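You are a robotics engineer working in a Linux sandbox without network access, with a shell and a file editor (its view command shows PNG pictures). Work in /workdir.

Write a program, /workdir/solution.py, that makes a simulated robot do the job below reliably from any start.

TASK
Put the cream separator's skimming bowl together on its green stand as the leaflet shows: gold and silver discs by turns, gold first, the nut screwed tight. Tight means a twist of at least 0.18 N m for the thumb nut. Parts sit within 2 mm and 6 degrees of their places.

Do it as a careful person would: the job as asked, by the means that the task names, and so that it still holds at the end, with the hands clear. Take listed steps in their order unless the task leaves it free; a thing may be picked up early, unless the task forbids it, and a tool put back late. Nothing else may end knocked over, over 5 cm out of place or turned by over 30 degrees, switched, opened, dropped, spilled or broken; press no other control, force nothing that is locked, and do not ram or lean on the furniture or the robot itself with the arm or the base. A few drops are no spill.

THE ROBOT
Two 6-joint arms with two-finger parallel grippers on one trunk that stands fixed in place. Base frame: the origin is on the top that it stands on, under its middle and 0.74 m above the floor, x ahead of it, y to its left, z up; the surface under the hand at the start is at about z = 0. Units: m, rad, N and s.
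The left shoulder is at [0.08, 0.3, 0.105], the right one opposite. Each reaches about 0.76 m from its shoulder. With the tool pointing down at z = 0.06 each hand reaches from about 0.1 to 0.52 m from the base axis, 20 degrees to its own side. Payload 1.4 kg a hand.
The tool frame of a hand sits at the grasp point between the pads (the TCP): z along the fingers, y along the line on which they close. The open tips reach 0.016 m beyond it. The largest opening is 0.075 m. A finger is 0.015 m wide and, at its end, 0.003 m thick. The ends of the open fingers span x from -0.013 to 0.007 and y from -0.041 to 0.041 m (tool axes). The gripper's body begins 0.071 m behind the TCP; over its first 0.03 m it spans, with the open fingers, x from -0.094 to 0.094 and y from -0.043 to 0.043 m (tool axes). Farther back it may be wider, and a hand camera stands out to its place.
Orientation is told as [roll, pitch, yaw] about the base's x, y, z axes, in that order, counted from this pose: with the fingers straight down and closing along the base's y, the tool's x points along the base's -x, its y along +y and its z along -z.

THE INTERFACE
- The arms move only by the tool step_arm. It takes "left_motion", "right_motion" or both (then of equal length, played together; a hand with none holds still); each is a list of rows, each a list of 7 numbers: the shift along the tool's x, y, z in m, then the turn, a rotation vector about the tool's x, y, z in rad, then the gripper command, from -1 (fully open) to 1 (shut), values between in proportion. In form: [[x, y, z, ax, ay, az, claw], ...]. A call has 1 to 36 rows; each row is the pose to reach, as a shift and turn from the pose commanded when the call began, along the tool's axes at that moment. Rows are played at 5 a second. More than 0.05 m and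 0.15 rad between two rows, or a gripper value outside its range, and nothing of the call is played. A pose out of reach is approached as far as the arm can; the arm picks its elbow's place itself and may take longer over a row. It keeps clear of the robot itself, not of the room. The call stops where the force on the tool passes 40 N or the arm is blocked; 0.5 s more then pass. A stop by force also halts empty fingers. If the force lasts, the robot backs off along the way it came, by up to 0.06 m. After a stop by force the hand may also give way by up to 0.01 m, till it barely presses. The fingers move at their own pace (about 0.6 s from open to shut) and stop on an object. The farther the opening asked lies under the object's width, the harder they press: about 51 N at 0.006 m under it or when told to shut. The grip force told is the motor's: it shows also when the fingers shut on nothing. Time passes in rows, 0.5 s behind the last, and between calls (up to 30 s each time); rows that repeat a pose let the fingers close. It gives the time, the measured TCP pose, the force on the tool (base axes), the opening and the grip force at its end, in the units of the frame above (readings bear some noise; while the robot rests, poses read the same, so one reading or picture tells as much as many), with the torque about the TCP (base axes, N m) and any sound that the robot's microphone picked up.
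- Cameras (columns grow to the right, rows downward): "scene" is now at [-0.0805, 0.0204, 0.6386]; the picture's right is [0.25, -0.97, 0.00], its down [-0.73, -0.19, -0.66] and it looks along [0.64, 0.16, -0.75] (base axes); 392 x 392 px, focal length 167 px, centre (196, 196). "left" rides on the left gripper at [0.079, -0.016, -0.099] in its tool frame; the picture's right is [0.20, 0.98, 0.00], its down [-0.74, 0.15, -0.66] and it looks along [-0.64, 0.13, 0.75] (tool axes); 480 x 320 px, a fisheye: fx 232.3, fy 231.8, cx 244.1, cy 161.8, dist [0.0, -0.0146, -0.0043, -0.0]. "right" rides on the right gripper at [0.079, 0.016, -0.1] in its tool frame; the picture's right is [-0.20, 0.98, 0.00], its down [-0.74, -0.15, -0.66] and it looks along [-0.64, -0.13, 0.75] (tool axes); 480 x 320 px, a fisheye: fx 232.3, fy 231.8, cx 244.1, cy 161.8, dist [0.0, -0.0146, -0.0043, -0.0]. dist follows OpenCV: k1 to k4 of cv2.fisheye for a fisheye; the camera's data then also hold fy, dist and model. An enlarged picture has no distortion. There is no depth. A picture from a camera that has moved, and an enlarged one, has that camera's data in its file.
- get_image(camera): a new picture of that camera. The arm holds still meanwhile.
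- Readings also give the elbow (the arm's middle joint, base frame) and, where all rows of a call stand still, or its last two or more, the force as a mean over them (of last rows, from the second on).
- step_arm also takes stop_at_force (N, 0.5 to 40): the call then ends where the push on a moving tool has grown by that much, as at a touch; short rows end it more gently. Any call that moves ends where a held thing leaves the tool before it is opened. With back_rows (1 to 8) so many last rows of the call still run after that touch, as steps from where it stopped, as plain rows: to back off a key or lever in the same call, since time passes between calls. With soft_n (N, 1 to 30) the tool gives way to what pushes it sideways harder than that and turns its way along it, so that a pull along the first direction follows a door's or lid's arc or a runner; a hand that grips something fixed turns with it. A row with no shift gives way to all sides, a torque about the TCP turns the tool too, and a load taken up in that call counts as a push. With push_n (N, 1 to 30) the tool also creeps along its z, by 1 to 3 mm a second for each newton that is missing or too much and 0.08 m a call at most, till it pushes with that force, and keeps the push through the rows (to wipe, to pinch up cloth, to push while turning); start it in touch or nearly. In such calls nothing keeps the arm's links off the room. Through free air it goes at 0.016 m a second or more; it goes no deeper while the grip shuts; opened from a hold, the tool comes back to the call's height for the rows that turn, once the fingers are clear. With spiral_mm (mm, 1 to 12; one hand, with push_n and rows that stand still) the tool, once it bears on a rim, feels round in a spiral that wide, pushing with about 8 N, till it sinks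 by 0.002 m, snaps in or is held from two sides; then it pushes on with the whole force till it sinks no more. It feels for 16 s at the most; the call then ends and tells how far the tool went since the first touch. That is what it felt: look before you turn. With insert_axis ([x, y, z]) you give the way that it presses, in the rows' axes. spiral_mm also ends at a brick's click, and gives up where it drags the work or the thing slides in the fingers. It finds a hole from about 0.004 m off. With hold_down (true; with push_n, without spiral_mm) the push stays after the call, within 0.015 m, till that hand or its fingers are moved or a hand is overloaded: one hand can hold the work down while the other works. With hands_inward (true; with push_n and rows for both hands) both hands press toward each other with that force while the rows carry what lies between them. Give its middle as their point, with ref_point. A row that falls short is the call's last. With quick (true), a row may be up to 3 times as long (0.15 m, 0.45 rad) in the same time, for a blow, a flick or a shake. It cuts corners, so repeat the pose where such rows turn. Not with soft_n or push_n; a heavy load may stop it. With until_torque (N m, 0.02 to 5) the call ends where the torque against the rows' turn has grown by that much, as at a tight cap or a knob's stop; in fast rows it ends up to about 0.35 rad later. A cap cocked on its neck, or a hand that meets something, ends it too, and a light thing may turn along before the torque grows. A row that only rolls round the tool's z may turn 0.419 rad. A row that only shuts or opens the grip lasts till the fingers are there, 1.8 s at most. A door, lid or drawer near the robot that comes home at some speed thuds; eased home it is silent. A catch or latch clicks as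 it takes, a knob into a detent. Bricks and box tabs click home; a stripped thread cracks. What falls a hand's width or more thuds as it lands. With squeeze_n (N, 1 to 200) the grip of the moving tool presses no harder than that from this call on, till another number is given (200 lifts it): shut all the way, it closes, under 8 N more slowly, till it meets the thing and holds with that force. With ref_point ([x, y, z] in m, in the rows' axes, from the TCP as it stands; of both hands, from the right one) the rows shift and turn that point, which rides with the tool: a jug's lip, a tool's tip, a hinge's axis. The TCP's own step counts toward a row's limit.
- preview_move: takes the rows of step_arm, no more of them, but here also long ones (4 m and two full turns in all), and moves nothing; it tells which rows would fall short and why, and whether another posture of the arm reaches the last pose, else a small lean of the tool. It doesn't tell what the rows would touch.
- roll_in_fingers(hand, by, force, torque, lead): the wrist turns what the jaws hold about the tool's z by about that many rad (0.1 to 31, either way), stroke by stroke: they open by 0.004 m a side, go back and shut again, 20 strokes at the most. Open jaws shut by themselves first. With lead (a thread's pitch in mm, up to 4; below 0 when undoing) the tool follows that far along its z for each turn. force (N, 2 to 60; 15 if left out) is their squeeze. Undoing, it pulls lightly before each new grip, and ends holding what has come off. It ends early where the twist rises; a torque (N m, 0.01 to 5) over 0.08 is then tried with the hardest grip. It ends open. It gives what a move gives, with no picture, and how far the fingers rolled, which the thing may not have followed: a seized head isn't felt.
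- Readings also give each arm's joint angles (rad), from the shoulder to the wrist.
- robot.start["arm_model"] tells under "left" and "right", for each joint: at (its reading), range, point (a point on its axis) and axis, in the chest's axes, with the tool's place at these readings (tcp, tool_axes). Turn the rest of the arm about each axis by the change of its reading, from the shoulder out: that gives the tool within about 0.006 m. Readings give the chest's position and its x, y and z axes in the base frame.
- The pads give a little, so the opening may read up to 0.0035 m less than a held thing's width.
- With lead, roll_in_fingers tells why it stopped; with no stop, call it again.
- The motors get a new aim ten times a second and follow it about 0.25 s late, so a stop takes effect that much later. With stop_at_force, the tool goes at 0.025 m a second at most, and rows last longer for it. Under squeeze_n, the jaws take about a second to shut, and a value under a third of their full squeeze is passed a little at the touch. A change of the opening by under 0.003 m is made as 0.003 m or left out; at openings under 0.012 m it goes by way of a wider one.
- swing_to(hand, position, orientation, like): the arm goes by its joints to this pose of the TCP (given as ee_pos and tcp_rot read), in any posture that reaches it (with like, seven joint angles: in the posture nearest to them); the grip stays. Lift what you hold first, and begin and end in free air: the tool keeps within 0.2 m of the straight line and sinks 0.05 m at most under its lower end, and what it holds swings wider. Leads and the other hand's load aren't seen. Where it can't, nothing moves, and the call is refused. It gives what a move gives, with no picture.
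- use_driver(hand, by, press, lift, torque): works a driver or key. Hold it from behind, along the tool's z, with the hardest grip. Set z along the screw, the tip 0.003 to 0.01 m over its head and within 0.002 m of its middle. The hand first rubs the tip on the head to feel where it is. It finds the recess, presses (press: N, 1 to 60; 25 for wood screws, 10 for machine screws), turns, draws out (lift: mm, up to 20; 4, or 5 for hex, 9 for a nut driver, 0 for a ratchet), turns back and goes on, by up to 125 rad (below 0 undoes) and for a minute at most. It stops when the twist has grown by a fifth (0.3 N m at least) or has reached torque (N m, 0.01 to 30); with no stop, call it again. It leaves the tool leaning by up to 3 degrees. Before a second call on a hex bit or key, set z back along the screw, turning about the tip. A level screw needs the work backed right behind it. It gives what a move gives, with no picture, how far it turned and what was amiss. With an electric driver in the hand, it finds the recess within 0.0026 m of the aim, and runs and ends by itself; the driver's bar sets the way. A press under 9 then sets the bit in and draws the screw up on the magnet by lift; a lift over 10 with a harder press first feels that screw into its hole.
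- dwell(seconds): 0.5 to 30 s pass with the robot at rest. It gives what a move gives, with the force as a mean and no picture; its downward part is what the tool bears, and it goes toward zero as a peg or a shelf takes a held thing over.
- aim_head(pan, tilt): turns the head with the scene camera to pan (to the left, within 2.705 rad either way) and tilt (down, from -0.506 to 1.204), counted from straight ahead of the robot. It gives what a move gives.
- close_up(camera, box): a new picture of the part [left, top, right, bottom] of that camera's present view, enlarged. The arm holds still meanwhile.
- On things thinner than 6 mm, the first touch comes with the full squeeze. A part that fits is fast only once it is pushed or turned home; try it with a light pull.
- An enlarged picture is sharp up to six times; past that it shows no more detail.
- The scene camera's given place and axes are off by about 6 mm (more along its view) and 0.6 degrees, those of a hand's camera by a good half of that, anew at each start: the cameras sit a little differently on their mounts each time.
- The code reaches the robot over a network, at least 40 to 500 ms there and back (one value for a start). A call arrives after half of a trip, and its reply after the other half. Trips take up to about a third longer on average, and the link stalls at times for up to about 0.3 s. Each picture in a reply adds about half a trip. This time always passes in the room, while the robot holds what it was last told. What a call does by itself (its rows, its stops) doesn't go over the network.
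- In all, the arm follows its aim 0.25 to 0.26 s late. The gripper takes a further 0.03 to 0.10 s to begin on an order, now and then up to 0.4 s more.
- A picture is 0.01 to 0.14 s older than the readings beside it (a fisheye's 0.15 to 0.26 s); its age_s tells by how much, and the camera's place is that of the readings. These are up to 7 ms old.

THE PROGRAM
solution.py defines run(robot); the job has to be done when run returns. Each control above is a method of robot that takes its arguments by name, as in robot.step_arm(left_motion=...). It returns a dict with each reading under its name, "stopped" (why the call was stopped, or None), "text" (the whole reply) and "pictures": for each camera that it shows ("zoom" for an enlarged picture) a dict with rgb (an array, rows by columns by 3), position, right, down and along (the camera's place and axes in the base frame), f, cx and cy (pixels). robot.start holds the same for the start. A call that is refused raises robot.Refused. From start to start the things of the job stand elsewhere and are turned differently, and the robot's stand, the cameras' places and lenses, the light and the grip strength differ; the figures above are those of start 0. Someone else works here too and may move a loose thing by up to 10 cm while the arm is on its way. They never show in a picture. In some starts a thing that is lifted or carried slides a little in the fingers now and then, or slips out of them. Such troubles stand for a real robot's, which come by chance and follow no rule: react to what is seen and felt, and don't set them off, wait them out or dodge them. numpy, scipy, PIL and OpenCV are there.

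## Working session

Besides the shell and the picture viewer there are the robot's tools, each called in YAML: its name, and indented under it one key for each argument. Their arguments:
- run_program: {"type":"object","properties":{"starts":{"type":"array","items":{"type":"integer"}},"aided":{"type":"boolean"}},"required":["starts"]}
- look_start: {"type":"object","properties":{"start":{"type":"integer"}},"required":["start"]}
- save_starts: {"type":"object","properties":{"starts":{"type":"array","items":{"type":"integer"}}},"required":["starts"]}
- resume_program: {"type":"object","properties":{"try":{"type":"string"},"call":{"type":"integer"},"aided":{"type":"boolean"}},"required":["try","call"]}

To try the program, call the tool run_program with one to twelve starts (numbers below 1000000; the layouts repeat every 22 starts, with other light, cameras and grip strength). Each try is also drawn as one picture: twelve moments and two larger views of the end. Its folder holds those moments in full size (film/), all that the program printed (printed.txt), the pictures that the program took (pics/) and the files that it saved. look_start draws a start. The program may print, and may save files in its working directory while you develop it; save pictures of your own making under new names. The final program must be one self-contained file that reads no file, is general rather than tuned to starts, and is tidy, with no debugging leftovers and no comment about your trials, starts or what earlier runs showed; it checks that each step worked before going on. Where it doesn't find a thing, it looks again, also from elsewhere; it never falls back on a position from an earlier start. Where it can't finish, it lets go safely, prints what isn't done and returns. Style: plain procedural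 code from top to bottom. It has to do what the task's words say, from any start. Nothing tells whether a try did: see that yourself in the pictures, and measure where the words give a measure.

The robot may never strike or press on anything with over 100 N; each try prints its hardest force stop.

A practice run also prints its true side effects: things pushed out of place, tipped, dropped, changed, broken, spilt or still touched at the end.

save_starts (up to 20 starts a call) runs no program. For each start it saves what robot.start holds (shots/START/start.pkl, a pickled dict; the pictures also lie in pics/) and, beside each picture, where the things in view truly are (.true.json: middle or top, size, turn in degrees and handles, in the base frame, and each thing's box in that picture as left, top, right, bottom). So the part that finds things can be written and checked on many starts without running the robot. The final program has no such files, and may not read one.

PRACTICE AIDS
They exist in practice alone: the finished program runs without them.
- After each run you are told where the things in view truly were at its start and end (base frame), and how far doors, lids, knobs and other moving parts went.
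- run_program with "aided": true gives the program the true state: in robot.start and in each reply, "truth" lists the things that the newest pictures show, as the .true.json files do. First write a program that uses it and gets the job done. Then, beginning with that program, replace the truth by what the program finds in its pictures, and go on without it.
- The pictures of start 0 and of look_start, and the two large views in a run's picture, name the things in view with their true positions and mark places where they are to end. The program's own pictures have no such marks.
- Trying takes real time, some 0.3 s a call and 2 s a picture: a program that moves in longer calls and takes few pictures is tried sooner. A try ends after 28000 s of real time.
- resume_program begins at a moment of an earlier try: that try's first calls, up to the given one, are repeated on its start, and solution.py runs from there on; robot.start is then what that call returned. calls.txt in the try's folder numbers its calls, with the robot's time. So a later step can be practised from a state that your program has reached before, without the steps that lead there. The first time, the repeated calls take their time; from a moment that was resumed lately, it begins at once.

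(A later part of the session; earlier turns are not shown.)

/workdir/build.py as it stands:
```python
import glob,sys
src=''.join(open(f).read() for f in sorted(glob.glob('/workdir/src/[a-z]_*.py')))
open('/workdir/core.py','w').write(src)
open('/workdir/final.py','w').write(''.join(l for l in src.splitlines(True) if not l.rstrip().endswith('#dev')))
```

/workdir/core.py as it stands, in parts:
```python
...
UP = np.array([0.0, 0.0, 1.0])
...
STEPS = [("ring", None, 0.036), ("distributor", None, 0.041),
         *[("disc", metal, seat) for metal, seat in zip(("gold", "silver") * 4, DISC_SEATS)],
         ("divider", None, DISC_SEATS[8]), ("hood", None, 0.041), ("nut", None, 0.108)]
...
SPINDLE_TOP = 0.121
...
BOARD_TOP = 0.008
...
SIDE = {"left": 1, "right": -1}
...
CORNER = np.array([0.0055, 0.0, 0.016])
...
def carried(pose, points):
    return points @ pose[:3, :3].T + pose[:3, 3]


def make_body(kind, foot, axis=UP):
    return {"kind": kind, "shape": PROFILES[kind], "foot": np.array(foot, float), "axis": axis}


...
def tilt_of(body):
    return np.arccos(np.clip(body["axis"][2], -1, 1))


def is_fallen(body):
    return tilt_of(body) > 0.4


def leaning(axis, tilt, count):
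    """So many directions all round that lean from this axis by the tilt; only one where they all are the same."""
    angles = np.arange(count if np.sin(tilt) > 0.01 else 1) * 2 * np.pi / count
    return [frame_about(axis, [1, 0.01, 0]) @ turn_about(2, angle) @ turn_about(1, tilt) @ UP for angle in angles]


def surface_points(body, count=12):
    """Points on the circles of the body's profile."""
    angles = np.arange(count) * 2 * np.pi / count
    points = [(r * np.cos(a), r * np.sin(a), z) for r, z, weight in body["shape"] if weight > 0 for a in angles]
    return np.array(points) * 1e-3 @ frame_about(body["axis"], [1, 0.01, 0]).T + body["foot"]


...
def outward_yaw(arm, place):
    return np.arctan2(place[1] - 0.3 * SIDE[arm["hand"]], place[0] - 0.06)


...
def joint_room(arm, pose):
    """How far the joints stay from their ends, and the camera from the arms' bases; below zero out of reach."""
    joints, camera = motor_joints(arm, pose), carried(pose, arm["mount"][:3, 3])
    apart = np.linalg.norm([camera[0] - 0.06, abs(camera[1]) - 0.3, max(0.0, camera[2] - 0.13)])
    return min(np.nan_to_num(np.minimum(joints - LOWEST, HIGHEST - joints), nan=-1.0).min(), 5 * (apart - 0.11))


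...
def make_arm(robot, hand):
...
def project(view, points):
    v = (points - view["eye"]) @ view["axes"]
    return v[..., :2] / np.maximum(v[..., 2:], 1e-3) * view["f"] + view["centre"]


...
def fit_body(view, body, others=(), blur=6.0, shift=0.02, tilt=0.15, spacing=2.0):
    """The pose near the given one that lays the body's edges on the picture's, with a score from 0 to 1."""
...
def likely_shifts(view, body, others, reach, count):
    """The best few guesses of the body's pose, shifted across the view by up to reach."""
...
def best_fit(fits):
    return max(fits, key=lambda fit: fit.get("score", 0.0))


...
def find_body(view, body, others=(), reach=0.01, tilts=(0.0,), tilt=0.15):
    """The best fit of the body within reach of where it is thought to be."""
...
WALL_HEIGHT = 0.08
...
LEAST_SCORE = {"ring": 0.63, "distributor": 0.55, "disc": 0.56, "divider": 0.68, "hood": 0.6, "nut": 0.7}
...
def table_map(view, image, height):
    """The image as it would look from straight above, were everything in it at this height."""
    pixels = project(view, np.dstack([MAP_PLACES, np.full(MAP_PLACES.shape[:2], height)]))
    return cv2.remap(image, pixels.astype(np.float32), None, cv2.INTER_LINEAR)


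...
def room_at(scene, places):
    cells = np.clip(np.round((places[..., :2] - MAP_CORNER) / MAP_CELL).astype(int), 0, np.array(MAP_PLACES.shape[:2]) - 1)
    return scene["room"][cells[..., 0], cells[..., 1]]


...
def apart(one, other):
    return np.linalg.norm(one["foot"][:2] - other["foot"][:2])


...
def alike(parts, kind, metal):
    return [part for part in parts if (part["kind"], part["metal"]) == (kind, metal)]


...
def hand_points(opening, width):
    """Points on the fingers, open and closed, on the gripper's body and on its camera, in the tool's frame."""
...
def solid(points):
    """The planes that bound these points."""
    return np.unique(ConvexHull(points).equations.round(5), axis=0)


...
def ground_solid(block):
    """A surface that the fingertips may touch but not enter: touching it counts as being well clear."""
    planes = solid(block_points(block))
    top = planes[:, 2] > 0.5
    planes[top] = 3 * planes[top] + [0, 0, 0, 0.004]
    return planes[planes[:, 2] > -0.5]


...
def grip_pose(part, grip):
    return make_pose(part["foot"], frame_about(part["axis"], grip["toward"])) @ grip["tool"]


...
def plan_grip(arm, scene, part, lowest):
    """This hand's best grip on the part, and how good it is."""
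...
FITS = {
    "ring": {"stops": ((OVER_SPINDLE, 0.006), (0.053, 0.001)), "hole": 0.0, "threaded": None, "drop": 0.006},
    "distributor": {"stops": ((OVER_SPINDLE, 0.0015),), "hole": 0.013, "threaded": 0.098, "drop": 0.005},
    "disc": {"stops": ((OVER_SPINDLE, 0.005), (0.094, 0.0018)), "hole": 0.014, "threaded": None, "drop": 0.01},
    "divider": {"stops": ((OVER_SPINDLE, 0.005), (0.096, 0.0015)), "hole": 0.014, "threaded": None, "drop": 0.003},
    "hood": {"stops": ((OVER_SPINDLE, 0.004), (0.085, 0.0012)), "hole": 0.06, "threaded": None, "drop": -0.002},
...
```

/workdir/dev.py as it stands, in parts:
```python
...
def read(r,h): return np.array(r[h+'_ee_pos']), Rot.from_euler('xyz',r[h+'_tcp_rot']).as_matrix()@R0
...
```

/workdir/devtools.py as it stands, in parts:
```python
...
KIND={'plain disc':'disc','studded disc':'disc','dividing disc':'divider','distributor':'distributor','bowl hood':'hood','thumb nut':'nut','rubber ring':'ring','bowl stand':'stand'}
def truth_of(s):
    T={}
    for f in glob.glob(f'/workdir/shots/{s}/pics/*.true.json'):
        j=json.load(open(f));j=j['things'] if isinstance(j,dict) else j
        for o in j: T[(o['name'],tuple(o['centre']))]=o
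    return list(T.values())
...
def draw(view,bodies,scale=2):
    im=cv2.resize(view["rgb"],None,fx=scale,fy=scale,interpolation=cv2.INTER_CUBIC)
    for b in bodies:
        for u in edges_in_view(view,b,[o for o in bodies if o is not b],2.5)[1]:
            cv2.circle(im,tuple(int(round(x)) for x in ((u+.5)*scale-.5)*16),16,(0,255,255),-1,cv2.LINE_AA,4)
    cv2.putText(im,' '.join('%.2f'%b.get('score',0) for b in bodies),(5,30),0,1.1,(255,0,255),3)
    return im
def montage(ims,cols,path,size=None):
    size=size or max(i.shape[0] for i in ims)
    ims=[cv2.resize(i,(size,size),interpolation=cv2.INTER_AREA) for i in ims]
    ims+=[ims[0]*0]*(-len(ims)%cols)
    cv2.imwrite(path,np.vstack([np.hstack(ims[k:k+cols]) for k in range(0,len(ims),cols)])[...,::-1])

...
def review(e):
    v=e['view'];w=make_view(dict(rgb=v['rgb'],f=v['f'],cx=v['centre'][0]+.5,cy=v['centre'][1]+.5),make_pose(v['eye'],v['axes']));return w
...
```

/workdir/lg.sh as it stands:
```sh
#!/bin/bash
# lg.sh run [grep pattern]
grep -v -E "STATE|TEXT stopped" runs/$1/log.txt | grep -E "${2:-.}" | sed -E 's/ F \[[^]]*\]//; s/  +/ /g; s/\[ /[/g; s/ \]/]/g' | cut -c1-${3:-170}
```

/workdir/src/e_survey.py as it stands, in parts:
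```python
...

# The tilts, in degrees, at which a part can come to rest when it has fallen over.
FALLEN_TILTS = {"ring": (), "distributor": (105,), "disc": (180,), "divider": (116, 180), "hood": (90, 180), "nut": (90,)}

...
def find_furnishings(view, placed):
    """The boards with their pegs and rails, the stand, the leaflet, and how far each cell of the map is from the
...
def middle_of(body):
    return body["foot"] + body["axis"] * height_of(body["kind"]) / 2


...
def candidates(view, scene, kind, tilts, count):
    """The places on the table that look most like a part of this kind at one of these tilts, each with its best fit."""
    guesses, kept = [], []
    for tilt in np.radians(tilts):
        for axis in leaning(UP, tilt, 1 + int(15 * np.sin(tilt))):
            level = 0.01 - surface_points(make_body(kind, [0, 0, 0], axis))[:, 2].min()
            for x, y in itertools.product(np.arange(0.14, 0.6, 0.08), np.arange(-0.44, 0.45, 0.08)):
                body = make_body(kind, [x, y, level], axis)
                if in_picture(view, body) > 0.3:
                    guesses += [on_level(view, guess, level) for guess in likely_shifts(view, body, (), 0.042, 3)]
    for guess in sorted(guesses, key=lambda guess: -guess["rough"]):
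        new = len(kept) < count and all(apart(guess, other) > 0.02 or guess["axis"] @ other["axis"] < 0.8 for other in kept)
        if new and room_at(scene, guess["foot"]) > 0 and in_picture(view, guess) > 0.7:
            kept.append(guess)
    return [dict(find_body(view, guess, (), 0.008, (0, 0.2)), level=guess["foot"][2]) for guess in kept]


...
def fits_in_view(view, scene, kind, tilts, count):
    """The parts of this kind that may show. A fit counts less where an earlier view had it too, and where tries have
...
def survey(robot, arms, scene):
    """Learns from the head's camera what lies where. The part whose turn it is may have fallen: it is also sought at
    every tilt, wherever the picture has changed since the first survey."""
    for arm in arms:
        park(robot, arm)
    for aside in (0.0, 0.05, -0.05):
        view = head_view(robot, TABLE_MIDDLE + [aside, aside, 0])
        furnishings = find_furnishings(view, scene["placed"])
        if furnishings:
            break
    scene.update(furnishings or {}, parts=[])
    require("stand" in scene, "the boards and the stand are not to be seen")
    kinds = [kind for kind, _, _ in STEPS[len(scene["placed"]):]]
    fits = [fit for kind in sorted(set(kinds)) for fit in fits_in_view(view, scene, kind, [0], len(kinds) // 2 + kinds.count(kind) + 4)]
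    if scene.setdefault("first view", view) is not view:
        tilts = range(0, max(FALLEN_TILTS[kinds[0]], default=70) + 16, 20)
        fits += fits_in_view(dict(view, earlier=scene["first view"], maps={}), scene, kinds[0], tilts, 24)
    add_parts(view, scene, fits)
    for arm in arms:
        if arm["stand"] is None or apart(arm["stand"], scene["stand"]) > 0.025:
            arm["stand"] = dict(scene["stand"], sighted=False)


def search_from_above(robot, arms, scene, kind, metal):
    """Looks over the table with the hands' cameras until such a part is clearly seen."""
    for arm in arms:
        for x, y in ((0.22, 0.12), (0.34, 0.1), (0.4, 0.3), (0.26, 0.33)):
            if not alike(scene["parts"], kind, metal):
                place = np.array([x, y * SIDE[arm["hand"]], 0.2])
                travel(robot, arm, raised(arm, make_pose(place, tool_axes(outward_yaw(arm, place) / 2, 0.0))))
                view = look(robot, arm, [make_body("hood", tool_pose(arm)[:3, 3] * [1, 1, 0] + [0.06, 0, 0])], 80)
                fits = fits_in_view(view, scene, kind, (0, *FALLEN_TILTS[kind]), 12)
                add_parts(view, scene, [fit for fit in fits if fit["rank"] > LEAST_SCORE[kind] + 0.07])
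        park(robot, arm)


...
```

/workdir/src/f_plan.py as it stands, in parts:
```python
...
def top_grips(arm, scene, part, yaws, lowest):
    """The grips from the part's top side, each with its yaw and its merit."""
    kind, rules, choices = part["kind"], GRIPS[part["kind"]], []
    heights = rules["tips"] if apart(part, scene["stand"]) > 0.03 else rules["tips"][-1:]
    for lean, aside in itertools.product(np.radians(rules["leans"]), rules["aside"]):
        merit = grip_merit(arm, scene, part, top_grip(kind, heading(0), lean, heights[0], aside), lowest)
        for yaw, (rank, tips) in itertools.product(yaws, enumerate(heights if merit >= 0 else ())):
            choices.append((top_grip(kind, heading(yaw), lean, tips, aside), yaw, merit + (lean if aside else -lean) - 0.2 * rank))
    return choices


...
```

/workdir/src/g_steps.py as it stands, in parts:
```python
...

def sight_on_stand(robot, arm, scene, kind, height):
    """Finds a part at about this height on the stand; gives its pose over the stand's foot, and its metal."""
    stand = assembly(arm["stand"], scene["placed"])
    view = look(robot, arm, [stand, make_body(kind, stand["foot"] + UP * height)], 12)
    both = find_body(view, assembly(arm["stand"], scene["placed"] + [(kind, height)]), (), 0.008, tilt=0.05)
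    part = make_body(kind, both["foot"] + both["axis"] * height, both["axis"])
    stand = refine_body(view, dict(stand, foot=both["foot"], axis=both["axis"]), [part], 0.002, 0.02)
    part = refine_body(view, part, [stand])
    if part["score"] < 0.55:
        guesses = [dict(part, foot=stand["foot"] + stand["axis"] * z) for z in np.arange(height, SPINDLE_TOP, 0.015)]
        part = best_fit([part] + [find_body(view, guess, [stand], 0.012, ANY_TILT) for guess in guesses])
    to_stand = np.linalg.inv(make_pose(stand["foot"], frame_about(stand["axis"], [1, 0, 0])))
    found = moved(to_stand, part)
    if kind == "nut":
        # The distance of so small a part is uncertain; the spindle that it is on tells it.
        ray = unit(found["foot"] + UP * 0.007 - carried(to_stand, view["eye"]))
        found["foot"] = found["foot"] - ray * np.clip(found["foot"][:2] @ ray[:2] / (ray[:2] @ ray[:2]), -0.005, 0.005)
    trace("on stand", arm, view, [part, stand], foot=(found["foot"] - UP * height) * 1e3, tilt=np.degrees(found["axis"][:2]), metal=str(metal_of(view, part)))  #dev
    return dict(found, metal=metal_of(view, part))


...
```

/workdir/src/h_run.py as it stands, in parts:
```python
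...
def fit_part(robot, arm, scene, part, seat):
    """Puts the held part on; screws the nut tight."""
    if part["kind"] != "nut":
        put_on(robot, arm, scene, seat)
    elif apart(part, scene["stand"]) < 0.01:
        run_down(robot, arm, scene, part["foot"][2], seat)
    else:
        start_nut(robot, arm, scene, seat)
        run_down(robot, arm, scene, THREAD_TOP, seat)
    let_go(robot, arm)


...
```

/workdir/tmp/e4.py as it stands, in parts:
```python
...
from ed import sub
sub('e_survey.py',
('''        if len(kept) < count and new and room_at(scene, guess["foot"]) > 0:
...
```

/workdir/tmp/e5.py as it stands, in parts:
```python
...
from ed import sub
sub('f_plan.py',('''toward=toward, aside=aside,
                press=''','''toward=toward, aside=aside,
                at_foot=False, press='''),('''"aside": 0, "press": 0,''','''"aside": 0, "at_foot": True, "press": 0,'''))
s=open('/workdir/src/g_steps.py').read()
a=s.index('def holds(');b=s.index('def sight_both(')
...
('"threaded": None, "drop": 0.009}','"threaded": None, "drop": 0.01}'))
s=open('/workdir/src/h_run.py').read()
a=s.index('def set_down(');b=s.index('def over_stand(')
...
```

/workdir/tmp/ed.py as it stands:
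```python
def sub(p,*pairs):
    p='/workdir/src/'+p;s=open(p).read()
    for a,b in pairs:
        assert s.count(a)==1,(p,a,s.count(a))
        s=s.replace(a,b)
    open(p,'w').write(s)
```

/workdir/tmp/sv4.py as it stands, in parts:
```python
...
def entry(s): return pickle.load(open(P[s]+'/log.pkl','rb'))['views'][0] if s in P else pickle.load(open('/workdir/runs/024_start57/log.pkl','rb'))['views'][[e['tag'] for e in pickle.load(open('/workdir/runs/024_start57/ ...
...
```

```bash
cd /workdir; cp -r src tmp/src_v2b; python - <<'E'
import sys;sys.path.insert(0,'tmp')
from ed import sub
sub('e_survey.py',
('''# The tilts, in degrees, at which a part can come to rest when it has fallen over.
''','''# The tilts, in degrees, of a part that stands level or with one side on a board, and of one that has fallen over.
STANDING_TILTS = (0, 13)
'''),
('leaning(UP, tilt, 1 + int(15 * np.sin(tilt)))','leaning(UP, tilt, 4 + int(12 * np.sin(tilt)))'),
('''    fits = [fit for kind in sorted(set(kinds)) for fit in fits_in_view(view, scene, kind, [0], len(kinds) // 2 + kinds.count(kind) + 4)]
''','''    fits = [fit for kind in sorted(set(kinds))
            for fit in fits_in_view(view, scene, kind, STANDING_TILTS, len(kinds) // 2 + kinds.count(kind) + 6)]
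'''),
('(0, *FALLEN_TILTS[kind]), 12)','STANDING_TILTS + FALLEN_TILTS[kind], 12)'))
E
python build.py; cat > tmp/x.py <<'E'
import sys;sys.path.insert(0,'/workdir/tmp')
from sv4 import *
def job2(s):
    cv2.setNumThreads(1)
    e=entry(s);v=review(e);S=find_furnishings(v,[]);o=[f'{s}']
    T=[q for q in (e['truth'] if s in P else truth_of(s%22)) if q['name'] in KIND]
    d0=S['stand']['foot'][:2]-[q for q in T if q['name']=='bowl stand'][0]['centre'][:2]
    fb=core.find_body;core.find_body=lambda v,g,*a:g
    for k in ('ring','distributor','divider','hood','nut','disc'):
        r=[]
        for tilts in ((0,),(0,13)):
            C=candidates(v,S,k,tilts,40)
            r.append(max(next((i for i,c in enumerate(C) if np.linalg.norm(middle_of(c)[:2]-d0-q['centre'][:2])<.02),99) for q in T if KIND[q['name']]==k))
        o.append(f'{k[:4]} {r[0]}/{r[1]}')
    core.find_body=fb
    return ' '.join(o)
if __name__=='__main__':
    with Pool(2) as p: print('\n'.join(p.map(job2,list(P)+[57],1)))
E
time OMP_NUM_THREADS=1 OPENBLAS_NUM_THREADS=1 python tmp/x.py
```

```text
110 ring 0/0 dist 0/0 divi 0/0 hood 0/0 nut 0/0 disc 9/8
111 ring 0/0 dist 0/1 divi 0/0 hood 0/0 nut 0/0 disc 9/8
112 ring 0/0 dist 0/0 divi 5/0 hood 0/0 nut 0/0 disc 7/7
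113 ring 0/0 dist 0/0 divi 0/0 hood 0/0 nut 0/0 disc 8/8
114 ring 0/0 dist 0/0 divi 0/0 hood 0/0 nut 0/0 disc 7/7
115 ring 0/0 dist 0/0 divi 0/0 hood 0/0 nut 0/0 disc 7/7
116 ring 0/0 dist 0/0 divi 0/0 hood 0/0 nut 2/2 disc 7/7
117 ring 0/0 dist 0/0 divi 0/0 hood 0/0 nut 0/0 disc 8/8
118 ring 0/0 dist 0/0 divi 0/0 hood 0/0 nut 0/0 disc 8/7
119 ring 0/0 dist 0/0 divi 0/0 hood 0/0 nut 0/0 disc 8/8
120 ring 0/0 dist 0/0 divi 0/0 hood 0/0 nut 0/0 disc 7/7
121 ring 0/0 dist 0/0 divi 0/0 hood 0/0 nut 0/0 disc 7/7
122 ring 0/0 dist 0/0 divi 0/0 hood 0/0 nut 0/0 disc 8/8
123 ring 0/0 dist 0/0 divi 0/0 hood 8/0 nut 0/0 disc 8/8
124 ring 0/0 dist 0/0 divi 0/0 hood 0/0 nut 0/0 disc 7/7
125 ring 0/0 dist 0/0 divi 0/0 hood 0/1 nut 0/0 disc 8/7
126 ring 0/0 dist 0/0 divi 0/0 hood 0/0 nut 0/0 disc 8/7
127 ring 0/0 dist 0/0 divi 0/0 hood 0/0 nut 0/0 disc 8/8
128 ring 0/0 dist 0/0 divi 0/0 hood 0/0 nut 0/0 disc 8/7
129 ring 0/0 dist 0/0 divi 0/0 hood 2/0 nut 0/0 disc 7/7
130 ring 0/0 dist 0/0 divi 0/0 hood 1/0 nut 0/0 disc 8/8
131 ring 0/0 dist 1/2 divi 0/0 hood 0/0 nut 0/0 disc 8/7
57 ring 0/0 dist 0/0 divi 0/0 hood 12/0 nut 1/2 disc 8/9
real	3m30.215s
user	6m39.635s
sys	0m2.883s
```

```bash
cd /workdir; ./lg.sh 024_start50 "." 190 | awk -F'[][ ]' '$2>=150 && $2<=182' | head -40; echo; ./lg.sh 024_start55 "." 190 | awk -F'[][ ]' '$2>=158 && $2<=175' | head -20
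```

```text
[151 403.0] v35 sight L disc 0.70 d [-0.6 0. -0.7] ax [0.7 -0.3]
[151 403.0] miss L w64.4 g0 lag [2.1 -0.2 -0.7] miss [-0.7 0.1] roll [2.3 -8.2 -1.8]
[152 404.6] down L w64.4 g0 lag [1.2 -1. -0.1] err [-0.6 0.7 0.6 2. -0.8 -1.5]
[153 406.3] shut L w52.1 g17 lag [0.7 -0.6 0.3]
[155 411.3] SABOTAGE over [409. 32. 146.]
[157 413.9] TROUBLE L w74.9 g0 lag [-2.2 0.2 -1.5] text let fall on purpose
[159 416.3] v36 on stand L disc 0.79 stand 0.64 foot [-0. 0.4 -3.9] tilt [-0. -0.2] metal gold
[167 423.1] v37 parts nut 0.84 divider 0.81 disc 0.79 hood 0.76 disc 0.76 disc 0.76 disc 0.87 disc 0.72 disc 0.62 stand 0.00
[167 423.1] TRUTH [('studded disc', [0.204, 0.037, 0.018], 26), ('plain disc', [0.415, 0.028, 0.11], 55), ('studded disc', [0.223, 0.044, 0.008], 180)]
[167 423.1] FALLEN [('disc', [0.203, 0.036, 0.013], 154, 0.87), ('disc', [0.487, 0.021, 0.024], 125, 0.62)]
[167 423.1] PART L w74.9 g0 lag [1. 0.6 0.4] kind disc silver foot [371.7 211.7 18.] tilt 0.0 grip [-15.8 25. -7.5 0.] merit 2.1
[169 457.9] v38 sight L disc 0.80 d [2.5 0.5 -0.6] ax [0.7 -0.1]
[171 461.5] v39 sight L disc 0.66 d [0.1 -0.4 -0.5] ax [0.9 0.1]
[171 461.5] miss L w65.0 g0 lag [2.1 -1. -1.1] miss [0.2 -0.1] roll [-2.2 -7.9 2.5]
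[172 463.1] down L w65.0 g0 lag [1.6 -1.3 0.4] err [0.1 0.3 1. 1.3 2.1 -0.1]
[173 464.7] shut L w53.1 g17 lag [2.2 -0.8 0.7]
[176 469.1] v40 both L disc 0.80 stand 0.68 d [-1. -1.7 0.1] ax [0.1 0.6]
[176 469.1] line up L w52.8 g17 lag [1.3 -1.4 -0.7] miss [1.4 -0.3 133.5] tilt [-0.2 -0.] foot [-2.3 -0. 10.]
[177 471.7] TROUBLE L w49.2 g17 lag [-4.3 1.3 -8.1] text the disc is not between the fingers
[181 476.5] v41 on stand L disc 0.65 stand 0.75 foot [-0.5 -0.6 -2.3] tilt [-1.3 -1.] metal gold

[158 416.4] v42 sight L disc 0.70 d [0.9 -1.1 1.5] ax [-0. 0.5]
[158 416.4] miss L w64.1 g0 lag [2.1 -1.8 0.2] miss [0.4 -0.1] roll [-1.7 -1.3 1.1]
[159 417.9] down L w64.1 g0 lag [1.9 -1.6 -2.3] err [-1.8 -0. -2. 2. -3.8 2.]
[160 419.5] shut L w53.0 g17 lag [1.9 -1.8 0.3]
[162 424.1] SABOTAGE over [398. 28. 146.]
[164 426.7] TROUBLE L w75.0 g0 lag [-0.9 1.1 -0.] text let fall on purpose
[166 429.2] v43 on stand L disc 0.71 stand 0.66 foot [-0.1 -0.1 -3.4] tilt [-0.3 0.1] metal gold
[174 436.1] v44 parts divider 0.88 nut 0.87 disc 0.77 disc 0.77 disc 0.76 hood 0.75 disc 0.73 disc 0.73 disc 0.72 disc 0.59 stand 0.00
[174 436.1] TRUTH [('plain disc', [0.405, 0.028, 0.11], 57)]
[174 436.1] FALLEN [('disc', [0.499, 0.033, 0.024], 106, 0.59)]
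[174 436.1] PART L w75.0 g0 lag [1.2 -0.2 0.4] kind disc silver foot [352.8 213.6 18.] tilt 0.0 grip [-16.4 25. -7.5 0.] merit 2.1
```

```bash
cd /workdir; python - <<'E'
from devtools import *
ims=[]
for run,idx in (('024_start50',(36,40)),('024_start55',(43,47))):
    L=pickle.load(open(f'runs/{run}/log.pkl','rb'))['views']
    ims+=[L[i]['view']['rgb'] for i in idx]
    e=L[idx[0]+1];u=project(review(e),e['bodies'][-1]['foot']+UP*.08).astype(int);ims.append(e['view']['rgb'][u[1]-80:u[1]+80,u[0]-80:u[0]+80])
montage(ims,3,'tmp/a.png',400)
E
```

```text
(no output)
```

View /workdir/tmp/a.png

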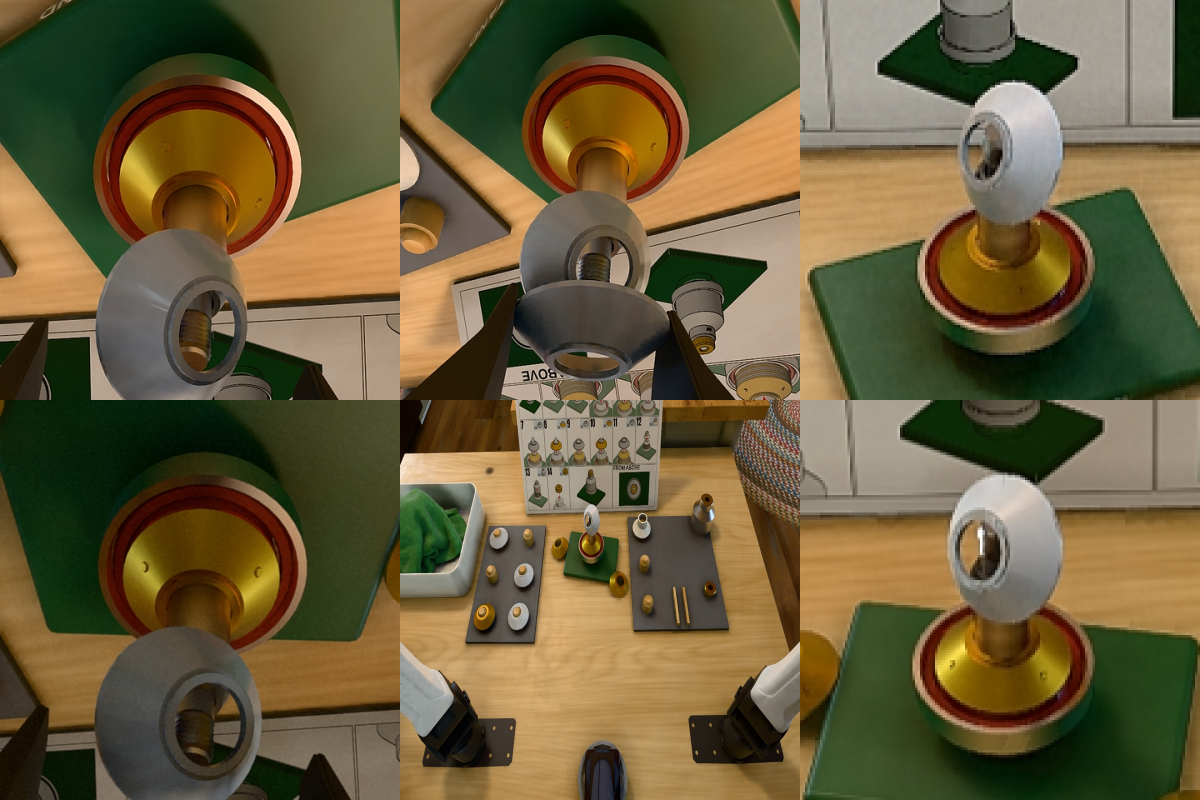

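```bash
cd /workdir; cat > tmp/x.py <<'E'
import sys;sys.path.insert(0,'/workdir')
from devtools import *
from multiprocessing import Pool
def find_hanging(view, kind, stand):
    tip = stand["foot"] + stand["axis"] * (SPINDLE_TOP - 0.005)
    guesses = [guess for tilt in np.arange(0, 1.3, 0.25) for axis in leaning(UP, tilt, 12)
               for guess in likely_shifts(view, make_body(kind, tip - axis * FITS[kind]["hole"], axis), [stand], 0.012, 1)]
    return best_fit([find_body(view, guess, [stand], 0.008, (0, 0.15)) for guess in sorted(guesses, key=lambda guess: -guess["rough"])[:6]])
def job(a):
    cv2.setNumThreads(1)
    run,i,e=a;v=review(e);st=dict(e['bodies'][1]);k=e['bodies'][0]['kind'];t=time.time()
    b=find_hanging(v,k,st)
    return f"{run} {i} {k} {b['score']:.2f} foot {np.round((b['foot']-st['foot'])*1e3)} tilt {np.degrees(tilt_of(b)):.0f} t{time.time()-t:.1f}",draw(v,[b])
if __name__=='__main__':
    J=[]
    for run in ('024_start50','024_start55','024_start54'):
        L=pickle.load(open(f'runs/{run}/log.pkl','rb'))['views'];J+=[(run,i,e) for i,e in enumerate(L) if e['tag']=='on stand']
    with Pool(2) as p: R=p.map(job,J,1)
    print('\n'.join(r[0] for r in R))
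    montage([r[1] for r in sorted(R,key=lambda r:-float(r[0].split()[3]))[:6]],3,'tmp/a.png',330)
E
OMP_NUM_THREADS=1 OPENBLAS_NUM_THREADS=1 python tmp/x.py
```

```text
024_start50 11 ring 0.56 foot [ -4.  16. 120.] tilt 47 t1.5
024_start50 22 distributor 0.48 foot [-10. -12.  95.] tilt 39 t1.2
024_start50 33 disc 0.53 foot [-6.  6. 86.] tilt 37 t1.2
024_start50 36 disc 0.76 foot [  4.  -4. 105.] tilt 55 t1.3
024_start50 41 disc 0.65 foot [-20.   0. 123.] tilt 43 t1.2
024_start50 48 disc 0.57 foot [-3.  9. 83.] tilt 37 t1.3
024_start55 12 ring 0.45 foot [  5. -12. 105.] tilt 78 t1.4
024_start55 26 distributor 0.41 foot [  0.  -7. 123.] tilt 73 t1.2
024_start55 29 disc 0.63 foot [ -4.   8. 114.] tilt 41 t1.2
024_start55 33 disc 0.60 foot [  6.  11. 101.] tilt 41 t1.3
024_start55 40 disc 0.51 foot [-8.  2. 93.] tilt 37 t1.3
024_start55 43 disc 0.70 foot [  3.  -3. 105.] tilt 57 t1.1
024_start55 51 disc 0.52 foot [  0.   2. 106.] tilt 41 t1.3
024_start55 57 disc 0.52 foot [ 5. 10. 84.] tilt 35 t1.3
024_start55 65 disc 0.61 foot [ -8. -11. 105.] tilt 38 t1.2
024_start54 17 ring 0.72 foot [ -5.  36. 109.] tilt 2 t1.5
024_start54 25 distributor 0.42 foot [ -8.  -1. 109.] tilt 66 t1.3
024_start54 40 hood 0.38 foot [ 27. -59. 106.] tilt 73 t1.4
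```

```bash
cd /workdir; python - <<'E'
s=open('tmp/x.py').read()
s=s.replace('''    return f"{run}''','''    g=fit_body(v,st,[b],2.5,.001,.01)['score']-fit_body(v,st,(),2.5,.001,.01)['score'];off=np.linalg.norm(b['foot']+b['axis']*FITS[k]['hole']-st['foot']-st['axis']*SPINDLE_TOP)
    return f"{run}''').replace('''t{time.time()-t:.1f}"''','''gain {g:.3f} off {off*1e3:.0f}"''').replace("'024_start54')","'024_start54','023_start28','023_start35','021_start25')")
open('tmp/x.py','w').write(s)
E
ls runs/02[13]*/log.pkl; OMP_NUM_THREADS=1 OPENBLAS_NUM_THREADS=1 python tmp/x.py | awk '$4>0.55'
```

```text
runs/023_start28/log.pkl
runs/023_start32/log.pkl
runs/023_start33/log.pkl
runs/023_start35/log.pklTraceback (most recent call last):
  File "/workdir/tmp/x.py", line 18, in <module>
    L=pickle.load(open(f'runs/{run}/log.pkl','rb'))['views'];J+=[(run,i,e) for i,e in enumerate(L) if e['tag']=='on stand']
                  ~~~~^^^^^^^^^^^^^^^^^^^^^^^^^^^^
FileNotFoundError: [Errno 2] No such file or directory: 'runs/021_start25/log.pkl'
```

```bash
cd /workdir; ls -la runs/*/log.pkl | awk '$5>8e6{print $9}' | tr '\n' ' '; sed -i "s/,'021_start25')/)/" tmp/x.py; OMP_NUM_THREADS=1 OPENBLAS_NUM_THREADS=1 python tmp/x.py | awk '$4>0.5'
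```

```text
runs/005_start0/log.pkl runs/005_start2/log.pkl runs/005_start3/log.pkl runs/005_start7/log.pkl runs/006_start2/log.pkl runs/008_start2/log.pkl runs/009_start2/log.pkl runs/009_start4/log.pkl runs/010_start2/log.pkl runs/011_start2/log.pkl runs/013_start2/log.pkl runs/014_start12/log.pkl runs/014_start9/log.pkl runs/023_start28/log.pkl runs/023_start32/log.pkl runs/023_start33/log.pkl runs/023_start35/log.pkl runs/024_start50/log.pkl runs/024_start54/log.pkl runs/024_start55/log.pkl runs/024_start57/log.pkl 024_start50 11 ring 0.56 foot [ -4.  16. 120.] tilt 47 gain 0.010 off 17
024_start50 33 disc 0.53 foot [-6.  6. 86.] tilt 37 gain 0.004 off 25
024_start50 36 disc 0.76 foot [  4.  -4. 105.] tilt 55 gain 0.100 off 10
024_start50 41 disc 0.65 foot [-20.   0. 123.] tilt 43 gain 0.008 off 18
024_start50 48 disc 0.57 foot [-3.  9. 83.] tilt 37 gain -0.002 off 28
024_start55 29 disc 0.63 foot [ -4.   8. 114.] tilt 41 gain 0.005 off 9
024_start55 33 disc 0.60 foot [  6.  11. 101.] tilt 41 gain 0.008 off 19
024_start55 40 disc 0.51 foot [-8.  2. 93.] tilt 37 gain -0.017 off 17
024_start55 43 disc 0.70 foot [  3.  -3. 105.] tilt 57 gain 0.093 off 11
024_start55 51 disc 0.52 foot [  0.   2. 106.] tilt 41 gain 0.016 off 11
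024_start55 57 disc 0.52 foot [ 5. 10. 84.] tilt 35 gain -0.006 off 30
024_start55 65 disc 0.61 foot [ -8. -11. 105.] tilt 38 gain 0.007 off 12
024_start54 17 ring 0.72 foot [ -5.  36. 109.] tilt 2 gain 0.000 off 39
023_start28 37 distributor 0.52 foot [-23.  -3. 115.] tilt 42 gain 0.000 off 21
023_start35 19 distributor 0.53 foot [-3. -6. 81.] tilt 35 gain 0.013 off 30
023_start35 23 divider 0.54 foot [  2.  -6. 101.] tilt 39 gain -0.002 off 17
```

```bash
cd /workdir; python - <<'E'
import sys;sys.path.insert(0,'tmp')
from ed import sub
sub('g_steps.py',
('''def sight_on_stand(robot, arm, scene, kind, height):''','''def find_caught(view, kind, stand):
    """A part that has caught on the spindle's tip, where it hides some of the stand's edges; None if there is none."""
    tip = stand["foot"] + stand["axis"] * (SPINDLE_TOP - 0.005)
    guesses = [guess for tilt in np.arange(0, 1.3, 0.25) for axis in leaning(UP, tilt, 12)
               for guess in likely_shifts(view, make_body(kind, tip - axis * FITS[kind]["hole"], axis), [stand], 0.012, 1)]
    guesses.sort(key=lambda guess: -guess["rough"])
    part = best_fit([find_body(view, guess, [stand], 0.008, (0, 0.15)) for guess in guesses[:6]] + [{"score": 0.0}])
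    if part["score"] < LEAST_SCORE[kind]:
        return None
    behind, bare = (fit_body(view, stand, others, 2.5, 0.001, 0.01)["score"] for others in ([part], []))
    return part if behind > bare + 0.05 else None


def sight_on_stand(robot, arm, scene, kind, height):'''),
('''    to_stand = np.linalg.inv(''','''    if part["score"] < 0.55 or (part["foot"] - stand["foot"]) @ stand["axis"] < height - 0.002:
        part = find_caught(view, kind, stand) or part
    to_stand = np.linalg.inv('''))
sub('f_plan.py',
('''rules["tips"] if apart(part, scene["stand"]) > 0.03 else''','''rules["tips"] if apart(part, scene["stand"]) > 0.03 or is_fallen(part) else'''))
sub('h_run.py',
('''    elif apart(part, scene["stand"]) < 0.01:''','''    elif apart(part, scene["stand"]) < 0.01 and not is_fallen(part):'''))
E
python build.py; cat tmp/pl.py; (OMP_NUM_THREADS=1 OPENBLAS_NUM_THREADS=1 python tmp/sv4.py 110 111 112 113 114 115 116 117 118 119 120 121 122 123 124 125 126 127 128 129 130 131 57 > tmp/sv4.txt 2>&1; cat tmp/sv4.txt)
```

```text
import sys;sys.path.insert(0,'/workdir')
from devtools import *
import core
from multiprocessing import Pool
core.trace=lambda *a,**k:0
class R: pass
def setup(s):
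    r=R();r.start=pickle.load(open(f'shots/{s}/start.pkl','rb'));arms=[make_arm(r,h) for h in SIDE]
    S=scene_from_truth(truth_of(s));S.update(failures=[],placed=[])
    room=np.ones(MAP_PLACES.shape[:2],np.uint8)
    for o in truth_of(s):
        if o['name']=='wash pan' or 'leaflet' in o['name']:
            b=dict(middle=np.array(o['centre'][:2]),yaw=np.radians(o['yaw']),size=np.array(o['size']))
            room[beyond(b,MAP_PLACES)<0]=0
            if 'leaflet' in o['name']:
                c=block_points(b);x=np.sort(c[:,0])[:4].mean()
                S['walls']=[LEAFLET+[x,b['middle'][1],0]]
    S['room']=np.minimum(cv2.distanceTransform(room,cv2.DIST_L2,5)*MAP_CELL,1)
    for p in S['parts']:p['metal']=p['colour']
    return arms,S
def job(s):
    arms,S=setup(s)
    o=[];t=time.process_time()
    for kind,metal,seat in STEPS:
        plans=[(*plan_grip(a,S,p,seat+FITS[kind]['drop']),a,p) for p in alike(S['parts'],kind,metal) for a in arms]
        if not plans: o.append(f'{kind[:3]}:none');continue
        g,m,a,p=max(plans,key=lambda x:x[1]);S['parts']=[q for q in S['parts'] if q is not p]
        lean=np.degrees(np.arctan2(g["tool"][0, 2], -g["tool"][2, 2]));tip=carried(g["tool"], CORNER)[2] * 1e3
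        o.append(f"{kind[:2]}:{a['hand'][0]}{m:.1f}/{lean:.0f}"+(f"/{tip:.0f}" if kind=='disc' else ''))
    return f"{s} t{time.process_time()-t:.0f} "+' '.join(o)
if __name__=='__main__':
    with Pool(2) as p: print('\n'.join(p.map(job,range(20))))
== 110 (0) t29 n13 stand [-9.  9.] wall 1 gol73 gol72 dis72 sil71
== 111 (1) t27 n13 stand [-6.  9.] wall 1 hoo69 sil68 sil66 sil62
== 112 (2) t27 n13 stand [7. 0.] wall 1 dis73 gol72 gol72 gol69
== 113 (3) t27 n13 stand [5. 5.] wall 1 gol73 gol72 dis70 sil69
== 114 (4) t26 n13 stand [-6. -1.] wall 1 sil73 dis71 sil71 hoo71
== 115 (5) t26 n13 stand [ 5. -3.] wall 1 sil71 hoo70 gol69 dis68
== 116 (6) t27 n13 stand [-0. -1.] wall 1 sil71 sil70 rin68 dis66
== 117 (7) t27 n13 stand [-8. -4.] wall 1 hoo72 sil72 gol71 gol70
== 118 (8) t28 n13 stand [ 7. -3.] wall 1 hoo75 gol73 dis71 gol68
== 119 (9) t28 n13 stand [ 2. -1.] wall 1 hoo74 gol72 sil71 dis66
== 120 (10) t28 n13 stand [ 1. -4.] wall 1 hoo74 gol73 gol72 dis71
== 121 (11) t28 n13 stand [-2. -2.] wall 1 gol72 sil71 hoo69 dis68
== 122 (12) t31 n13 stand [-9. -1.] wall 1 gol70 gol68 sil67 dis67
== 123 (13) t30 n13 stand [-5. -8.] wall 1 gol74 sil73 sil68 dis68
== 124 (14) t33 n13 stand [-11.   6.] wall 1 hoo74 sil74 gol74 dis70
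== 125 (15) t31 n13 stand [5. 4.] wall 1 gol67 dis66 sil64 sil62
== 126 (16) t34 n13 stand [-1.  1.] wall 1 gol71 dis71 hoo68 sil68
== 127 (17) t32 n13 stand [ 7. -7.] wall 1 sil74 gol73 sil70 dis68
== 128 (18) t29 n13 stand [-5.  7.] wall 1 gol73 gol69 gol68 dis67
== 129 (19) t31 n13 stand [-3. -5.] wall 1 sil77 sil75 gol73 dis67
== 130 (20) t30 n13 stand [-5.  6.] wall 1 gol72 gol71 dis69 sil63
== 131 (21) t30 n13 stand [ 3. -6.] wall 1 gol71 gol70 sil67 dis63
== 57 (13) t28 n13 stand [-21.  -3.] wall 1 gol71 sil70 dis66 sil65
```

```bash
cd /workdir; cat > tmp/pl2.py <<'E'
import sys;sys.path.insert(0,'/workdir')
from devtools import *
from multiprocessing import Pool
core.trace=lambda *a,**k:0
class R: pass
SC=pickle.load(open('/workdir/tmp/scenes4.pkl','rb'))
def job(s):
    r=R();r.start=pickle.load(open('/workdir/shots/0/start.pkl','rb'));arms=[make_arm(r,h) for h in SIDE]
    S=SC[s];o=[]
    for kind,metal,seat in STEPS:
        plans=[(*plan_grip(a,S,p,seat+FITS[kind]['drop']),a,p) for p in alike(S['parts'],kind,metal) for a in arms]
        g,m,a,p=max(plans,key=lambda x:x[1]);S['parts']=[q for q in S['parts'] if q is not p]
        lean=np.degrees(np.arctan2(g["tool"][0, 2], -g["tool"][2, 2]));tip=carried(g["tool"], CORNER)[2] * 1e3
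        if m<1.2: o.append(f"{kind[:4]}:{a['hand'][0]}{m:.1f}/{lean:.0f}/{tip:.0f}/t{np.degrees(tilt_of(p)):.0f}")
    return f"{s} ({s%22}) "+' '.join(o)
if __name__=='__main__':
    with Pool(2) as p: print('\n'.join(p.map(job,range(110,132))))
E
time OMP_NUM_THREADS=1 OPENBLAS_NUM_THREADS=1 python tmp/pl2.py
```

```text
110 (0) disc:l1.2/25/-3/t16 disc:l0.9/10/0/t0 disc:l0.9/10/0/t0
111 (1) disc:l-2.0/20/-3/t14
112 (2) disc:l0.7/15/0/t0
113 (3) disc:l0.7/20/0/t0 disc:l0.6/25/0/t0
114 (4) 
115 (5) disc:l0.5/35/0/t0
116 (6) disc:r0.8/25/0/t0 disc:l-2.6/25/-5/t11 disc:l-0.9/40/-5/t0
117 (7) disc:l-0.7/35/0/t15 disc:l1.0/15/0/t0
118 (8) disc:l0.8/35/0/t15
119 (9) disc:l0.8/25/0/t0 disc:l0.9/25/0/t0
120 (10) disc:l0.9/20/0/t0
121 (11) 
122 (12) disc:l1.0/20/0/t0 disc:l0.6/35/0/t0
123 (13) disc:l0.7/30/0/t0
124 (14) 
125 (15) disc:l1.0/15/0/t0 disc:l-2.5/25/-8/t10
126 (16) disc:l1.0/20/0/t0
127 (17) disc:l0.9/25/0/t0 disc:l0.9/25/0/t0
128 (18) disc:l1.2/35/-1/t14 disc:l1.0/20/0/t0 disc:l0.7/20/0/t0
129 (19) disc:r1.2/25/-3/t10 disc:r1.1/25/0/t10
130 (20) disc:l0.5/25/0/t15 disc:l1.0/20/0/t0
131 (21) disc:l0.9/25/0/t0 disc:l0.6/45/-1/t9
real	3m31.443s
user	6m13.767s
sys	0m13.867s
```

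```bash
cd /workdir; cat > tmp/x.py <<'E'
import sys;sys.path.insert(0,'/workdir/tmp')
from pl2 import *
def job2(s):
    r=R();r.start=pickle.load(open('/workdir/shots/0/start.pkl','rb'));arms=[make_arm(r,h) for h in SIDE]
    S=SC[s];o=[]
    for kind,metal,seat in STEPS:
        plans=[(*plan_grip(a,S,p,seat+FITS[kind]['drop']),a,p) for p in alike(S['parts'],kind,metal) for a in arms]
        g,m,a,p=max(plans,key=lambda x:x[1])
        if m<0:
            pose=grip_pose(p,g);pts=carried(pose,hand_points(g['opening'],g['width']));d={}
            for i,b in enumerate(S['blocks']): pl=ground_solid(b);d[f'block{i}']=(pts@pl[:,:3].T+pl[:,3]).max(1).min()
            for i,t in enumerate(S['parts']+S['pegs']):
                if t is not p: pl=solid(surface_points(t));d[f"{t['kind']}{i}"]=(pts@pl[:,:3].T+pl[:,3]).max(1).min()
            d['table']=3*pts[:,2].min()+.004;d['room']=np.maximum(room_at(S,pts)-.005,pts[:,2]-WALL_HEIGHT).min()
            o.append(f"{s} {metal} {np.round(p['foot']*1e3)} ax {p['axis'].round(2)} {a['hand']} m{m:.1f} yaw {np.degrees(g['yaw']):.0f} out {np.degrees(outward_yaw(a,p['foot'])):.0f} jr {joint_room(a,pose):.2f} askew {pose[2,1]:.2f} "+str({k:round(v*1e3,1) for k,v in d.items() if v<.006})+' other hand %.1f'%max(x[1] for x in plans if x[3] is p and x[2] is not a))
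        S['parts']=[q for q in S['parts'] if q is not p]
    return '\n'.join(o)
if __name__=='__main__':
    with Pool(2) as p: print('\n'.join(p.map(job2,(111,116,117,125))).replace('np.float64',''))
E
OMP_NUM_THREADS=1 OPENBLAS_NUM_THREADS=1 python tmp/x.py
```

```text
111 silver [462. 307.   7.] ax [ 0.24 -0.04  0.97] left m-2.0 yaw -49 out 1 jr 0.37 askew -0.15 {'block3': (5.2), 'table': (0.5), 'room': (-3.0)} other hand -inf
116 gold [230. -94.   5.] ax [-0.05  0.17  0.98] left m-2.6 yaw -67 out -67 jr 0.95 askew -0.02 {'table': (-1.0), 'room': (-5.0)} other hand -2.7
116 silver [284. 210.  18.] ax [0. 0. 1.] left m-0.9 yaw -112 out -22 jr 0.08 askew 0.00 {'room': (1.0)} other hand -2.5
117 gold [219. 353.   7.] ax [-0.25  0.06  0.97] left m-0.7 yaw 109 out 19 jr 0.14 askew -0.22 {'table': (0.9), 'room': (1.0)} other hand -11.4
125 silver [529. 306.   5.] ax [ 0.18 -0.01  0.98] left m-2.5 yaw -9 out 1 jr 0.61 askew -0.02 {'block3': (1.8), 'table': (-4.1), 'room': (-5.0)} other hand -inf
```

```bash
cd /workdir; cat > tmp/rm.py <<'E'
import sys;sys.path.insert(0,'/workdir/tmp')
from sv4 import *
ims=[]
for s in [int(a) for a in sys.argv[1:]]:
    v=review(entry(s));S=find_furnishings(v,[]);m=table_map(v,v['rgb'],BOARD_TOP).copy()
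    c,_=cv2.findContours((S['room']==0).astype(np.uint8),cv2.RETR_LIST,cv2.CHAIN_APPROX_NONE);cv2.drawContours(m,c,-1,(255,0,255),2)
    m=np.ascontiguousarray(m[::-1,::-1]);cv2.putText(m,str(s),(5,25),0,.8,(255,255,0),2);ims.append(m)
cols=2 if len(ims)<7 else 4
ims+=[ims[0]*0]*(-len(ims)%cols);M=np.vstack([np.hstack(ims[k:k+cols]) for k in range(0,len(ims),cols)])
if cols==4: M=cv2.resize(M,None,fx=.62,fy=.62,interpolation=cv2.INTER_AREA)
cv2.imwrite('tmp/a.png',M[...,::-1])
E
python tmp/rm.py 111 116 117 125
```

```text
(no output)
```

View /workdir/tmp/a.png

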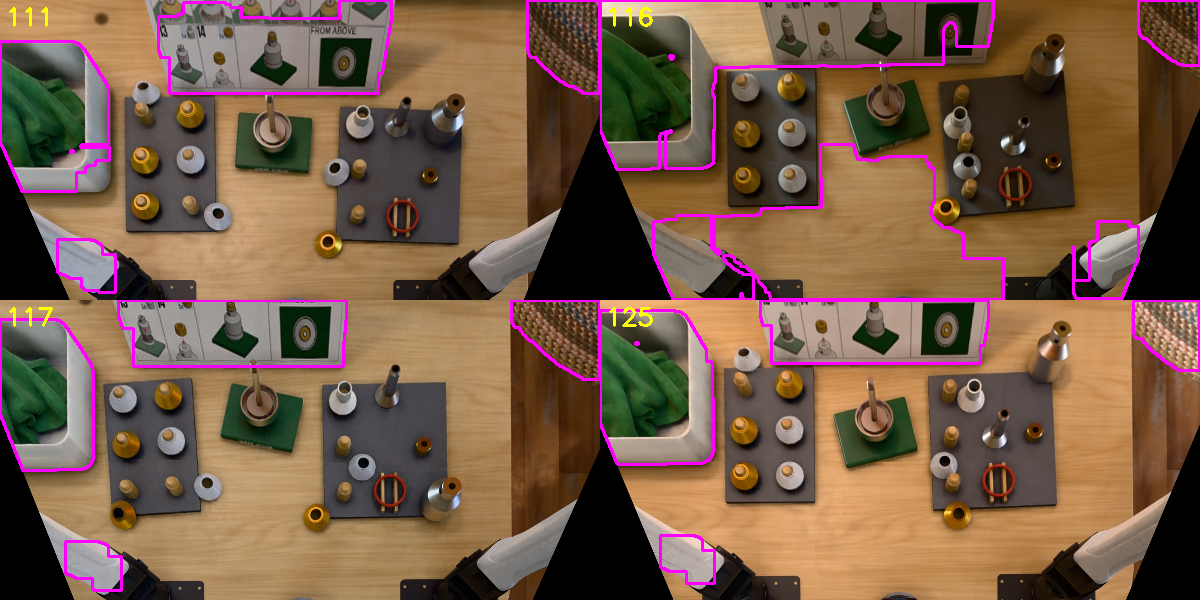

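```bash
cd /workdir; cat > tmp/x.py <<'E'
import sys;sys.path.insert(0,'/workdir/tmp')
from sv4 import *
ims=[]
for s in list(P)+[57,30]:
    v=review(entry(s));rgb=cv2.GaussianBlur(v['rgb'],(0,0),1.5).astype(np.float32)+4
    m=table_map(v,rgb[...,2]/rgb[...,0],BOARD_TOP)
    im=cv2.applyColorMap(np.clip((m-.15)/1.1*255,0,255).astype(np.uint8),cv2.COLORMAP_TURBO)[::-1,::-1].copy();cv2.putText(im,str(s),(5,290),0,1.2,(255,255,255),3);ims.append(im)
M=np.vstack([np.hstack(ims[k:k+4]) for k in range(0,24,4)]);cv2.imwrite('tmp/a.png',cv2.resize(M,None,fx=.58,fy=.58,interpolation=cv2.INTER_AREA))
E
python tmp/x.py
```

```text
(no output)
```

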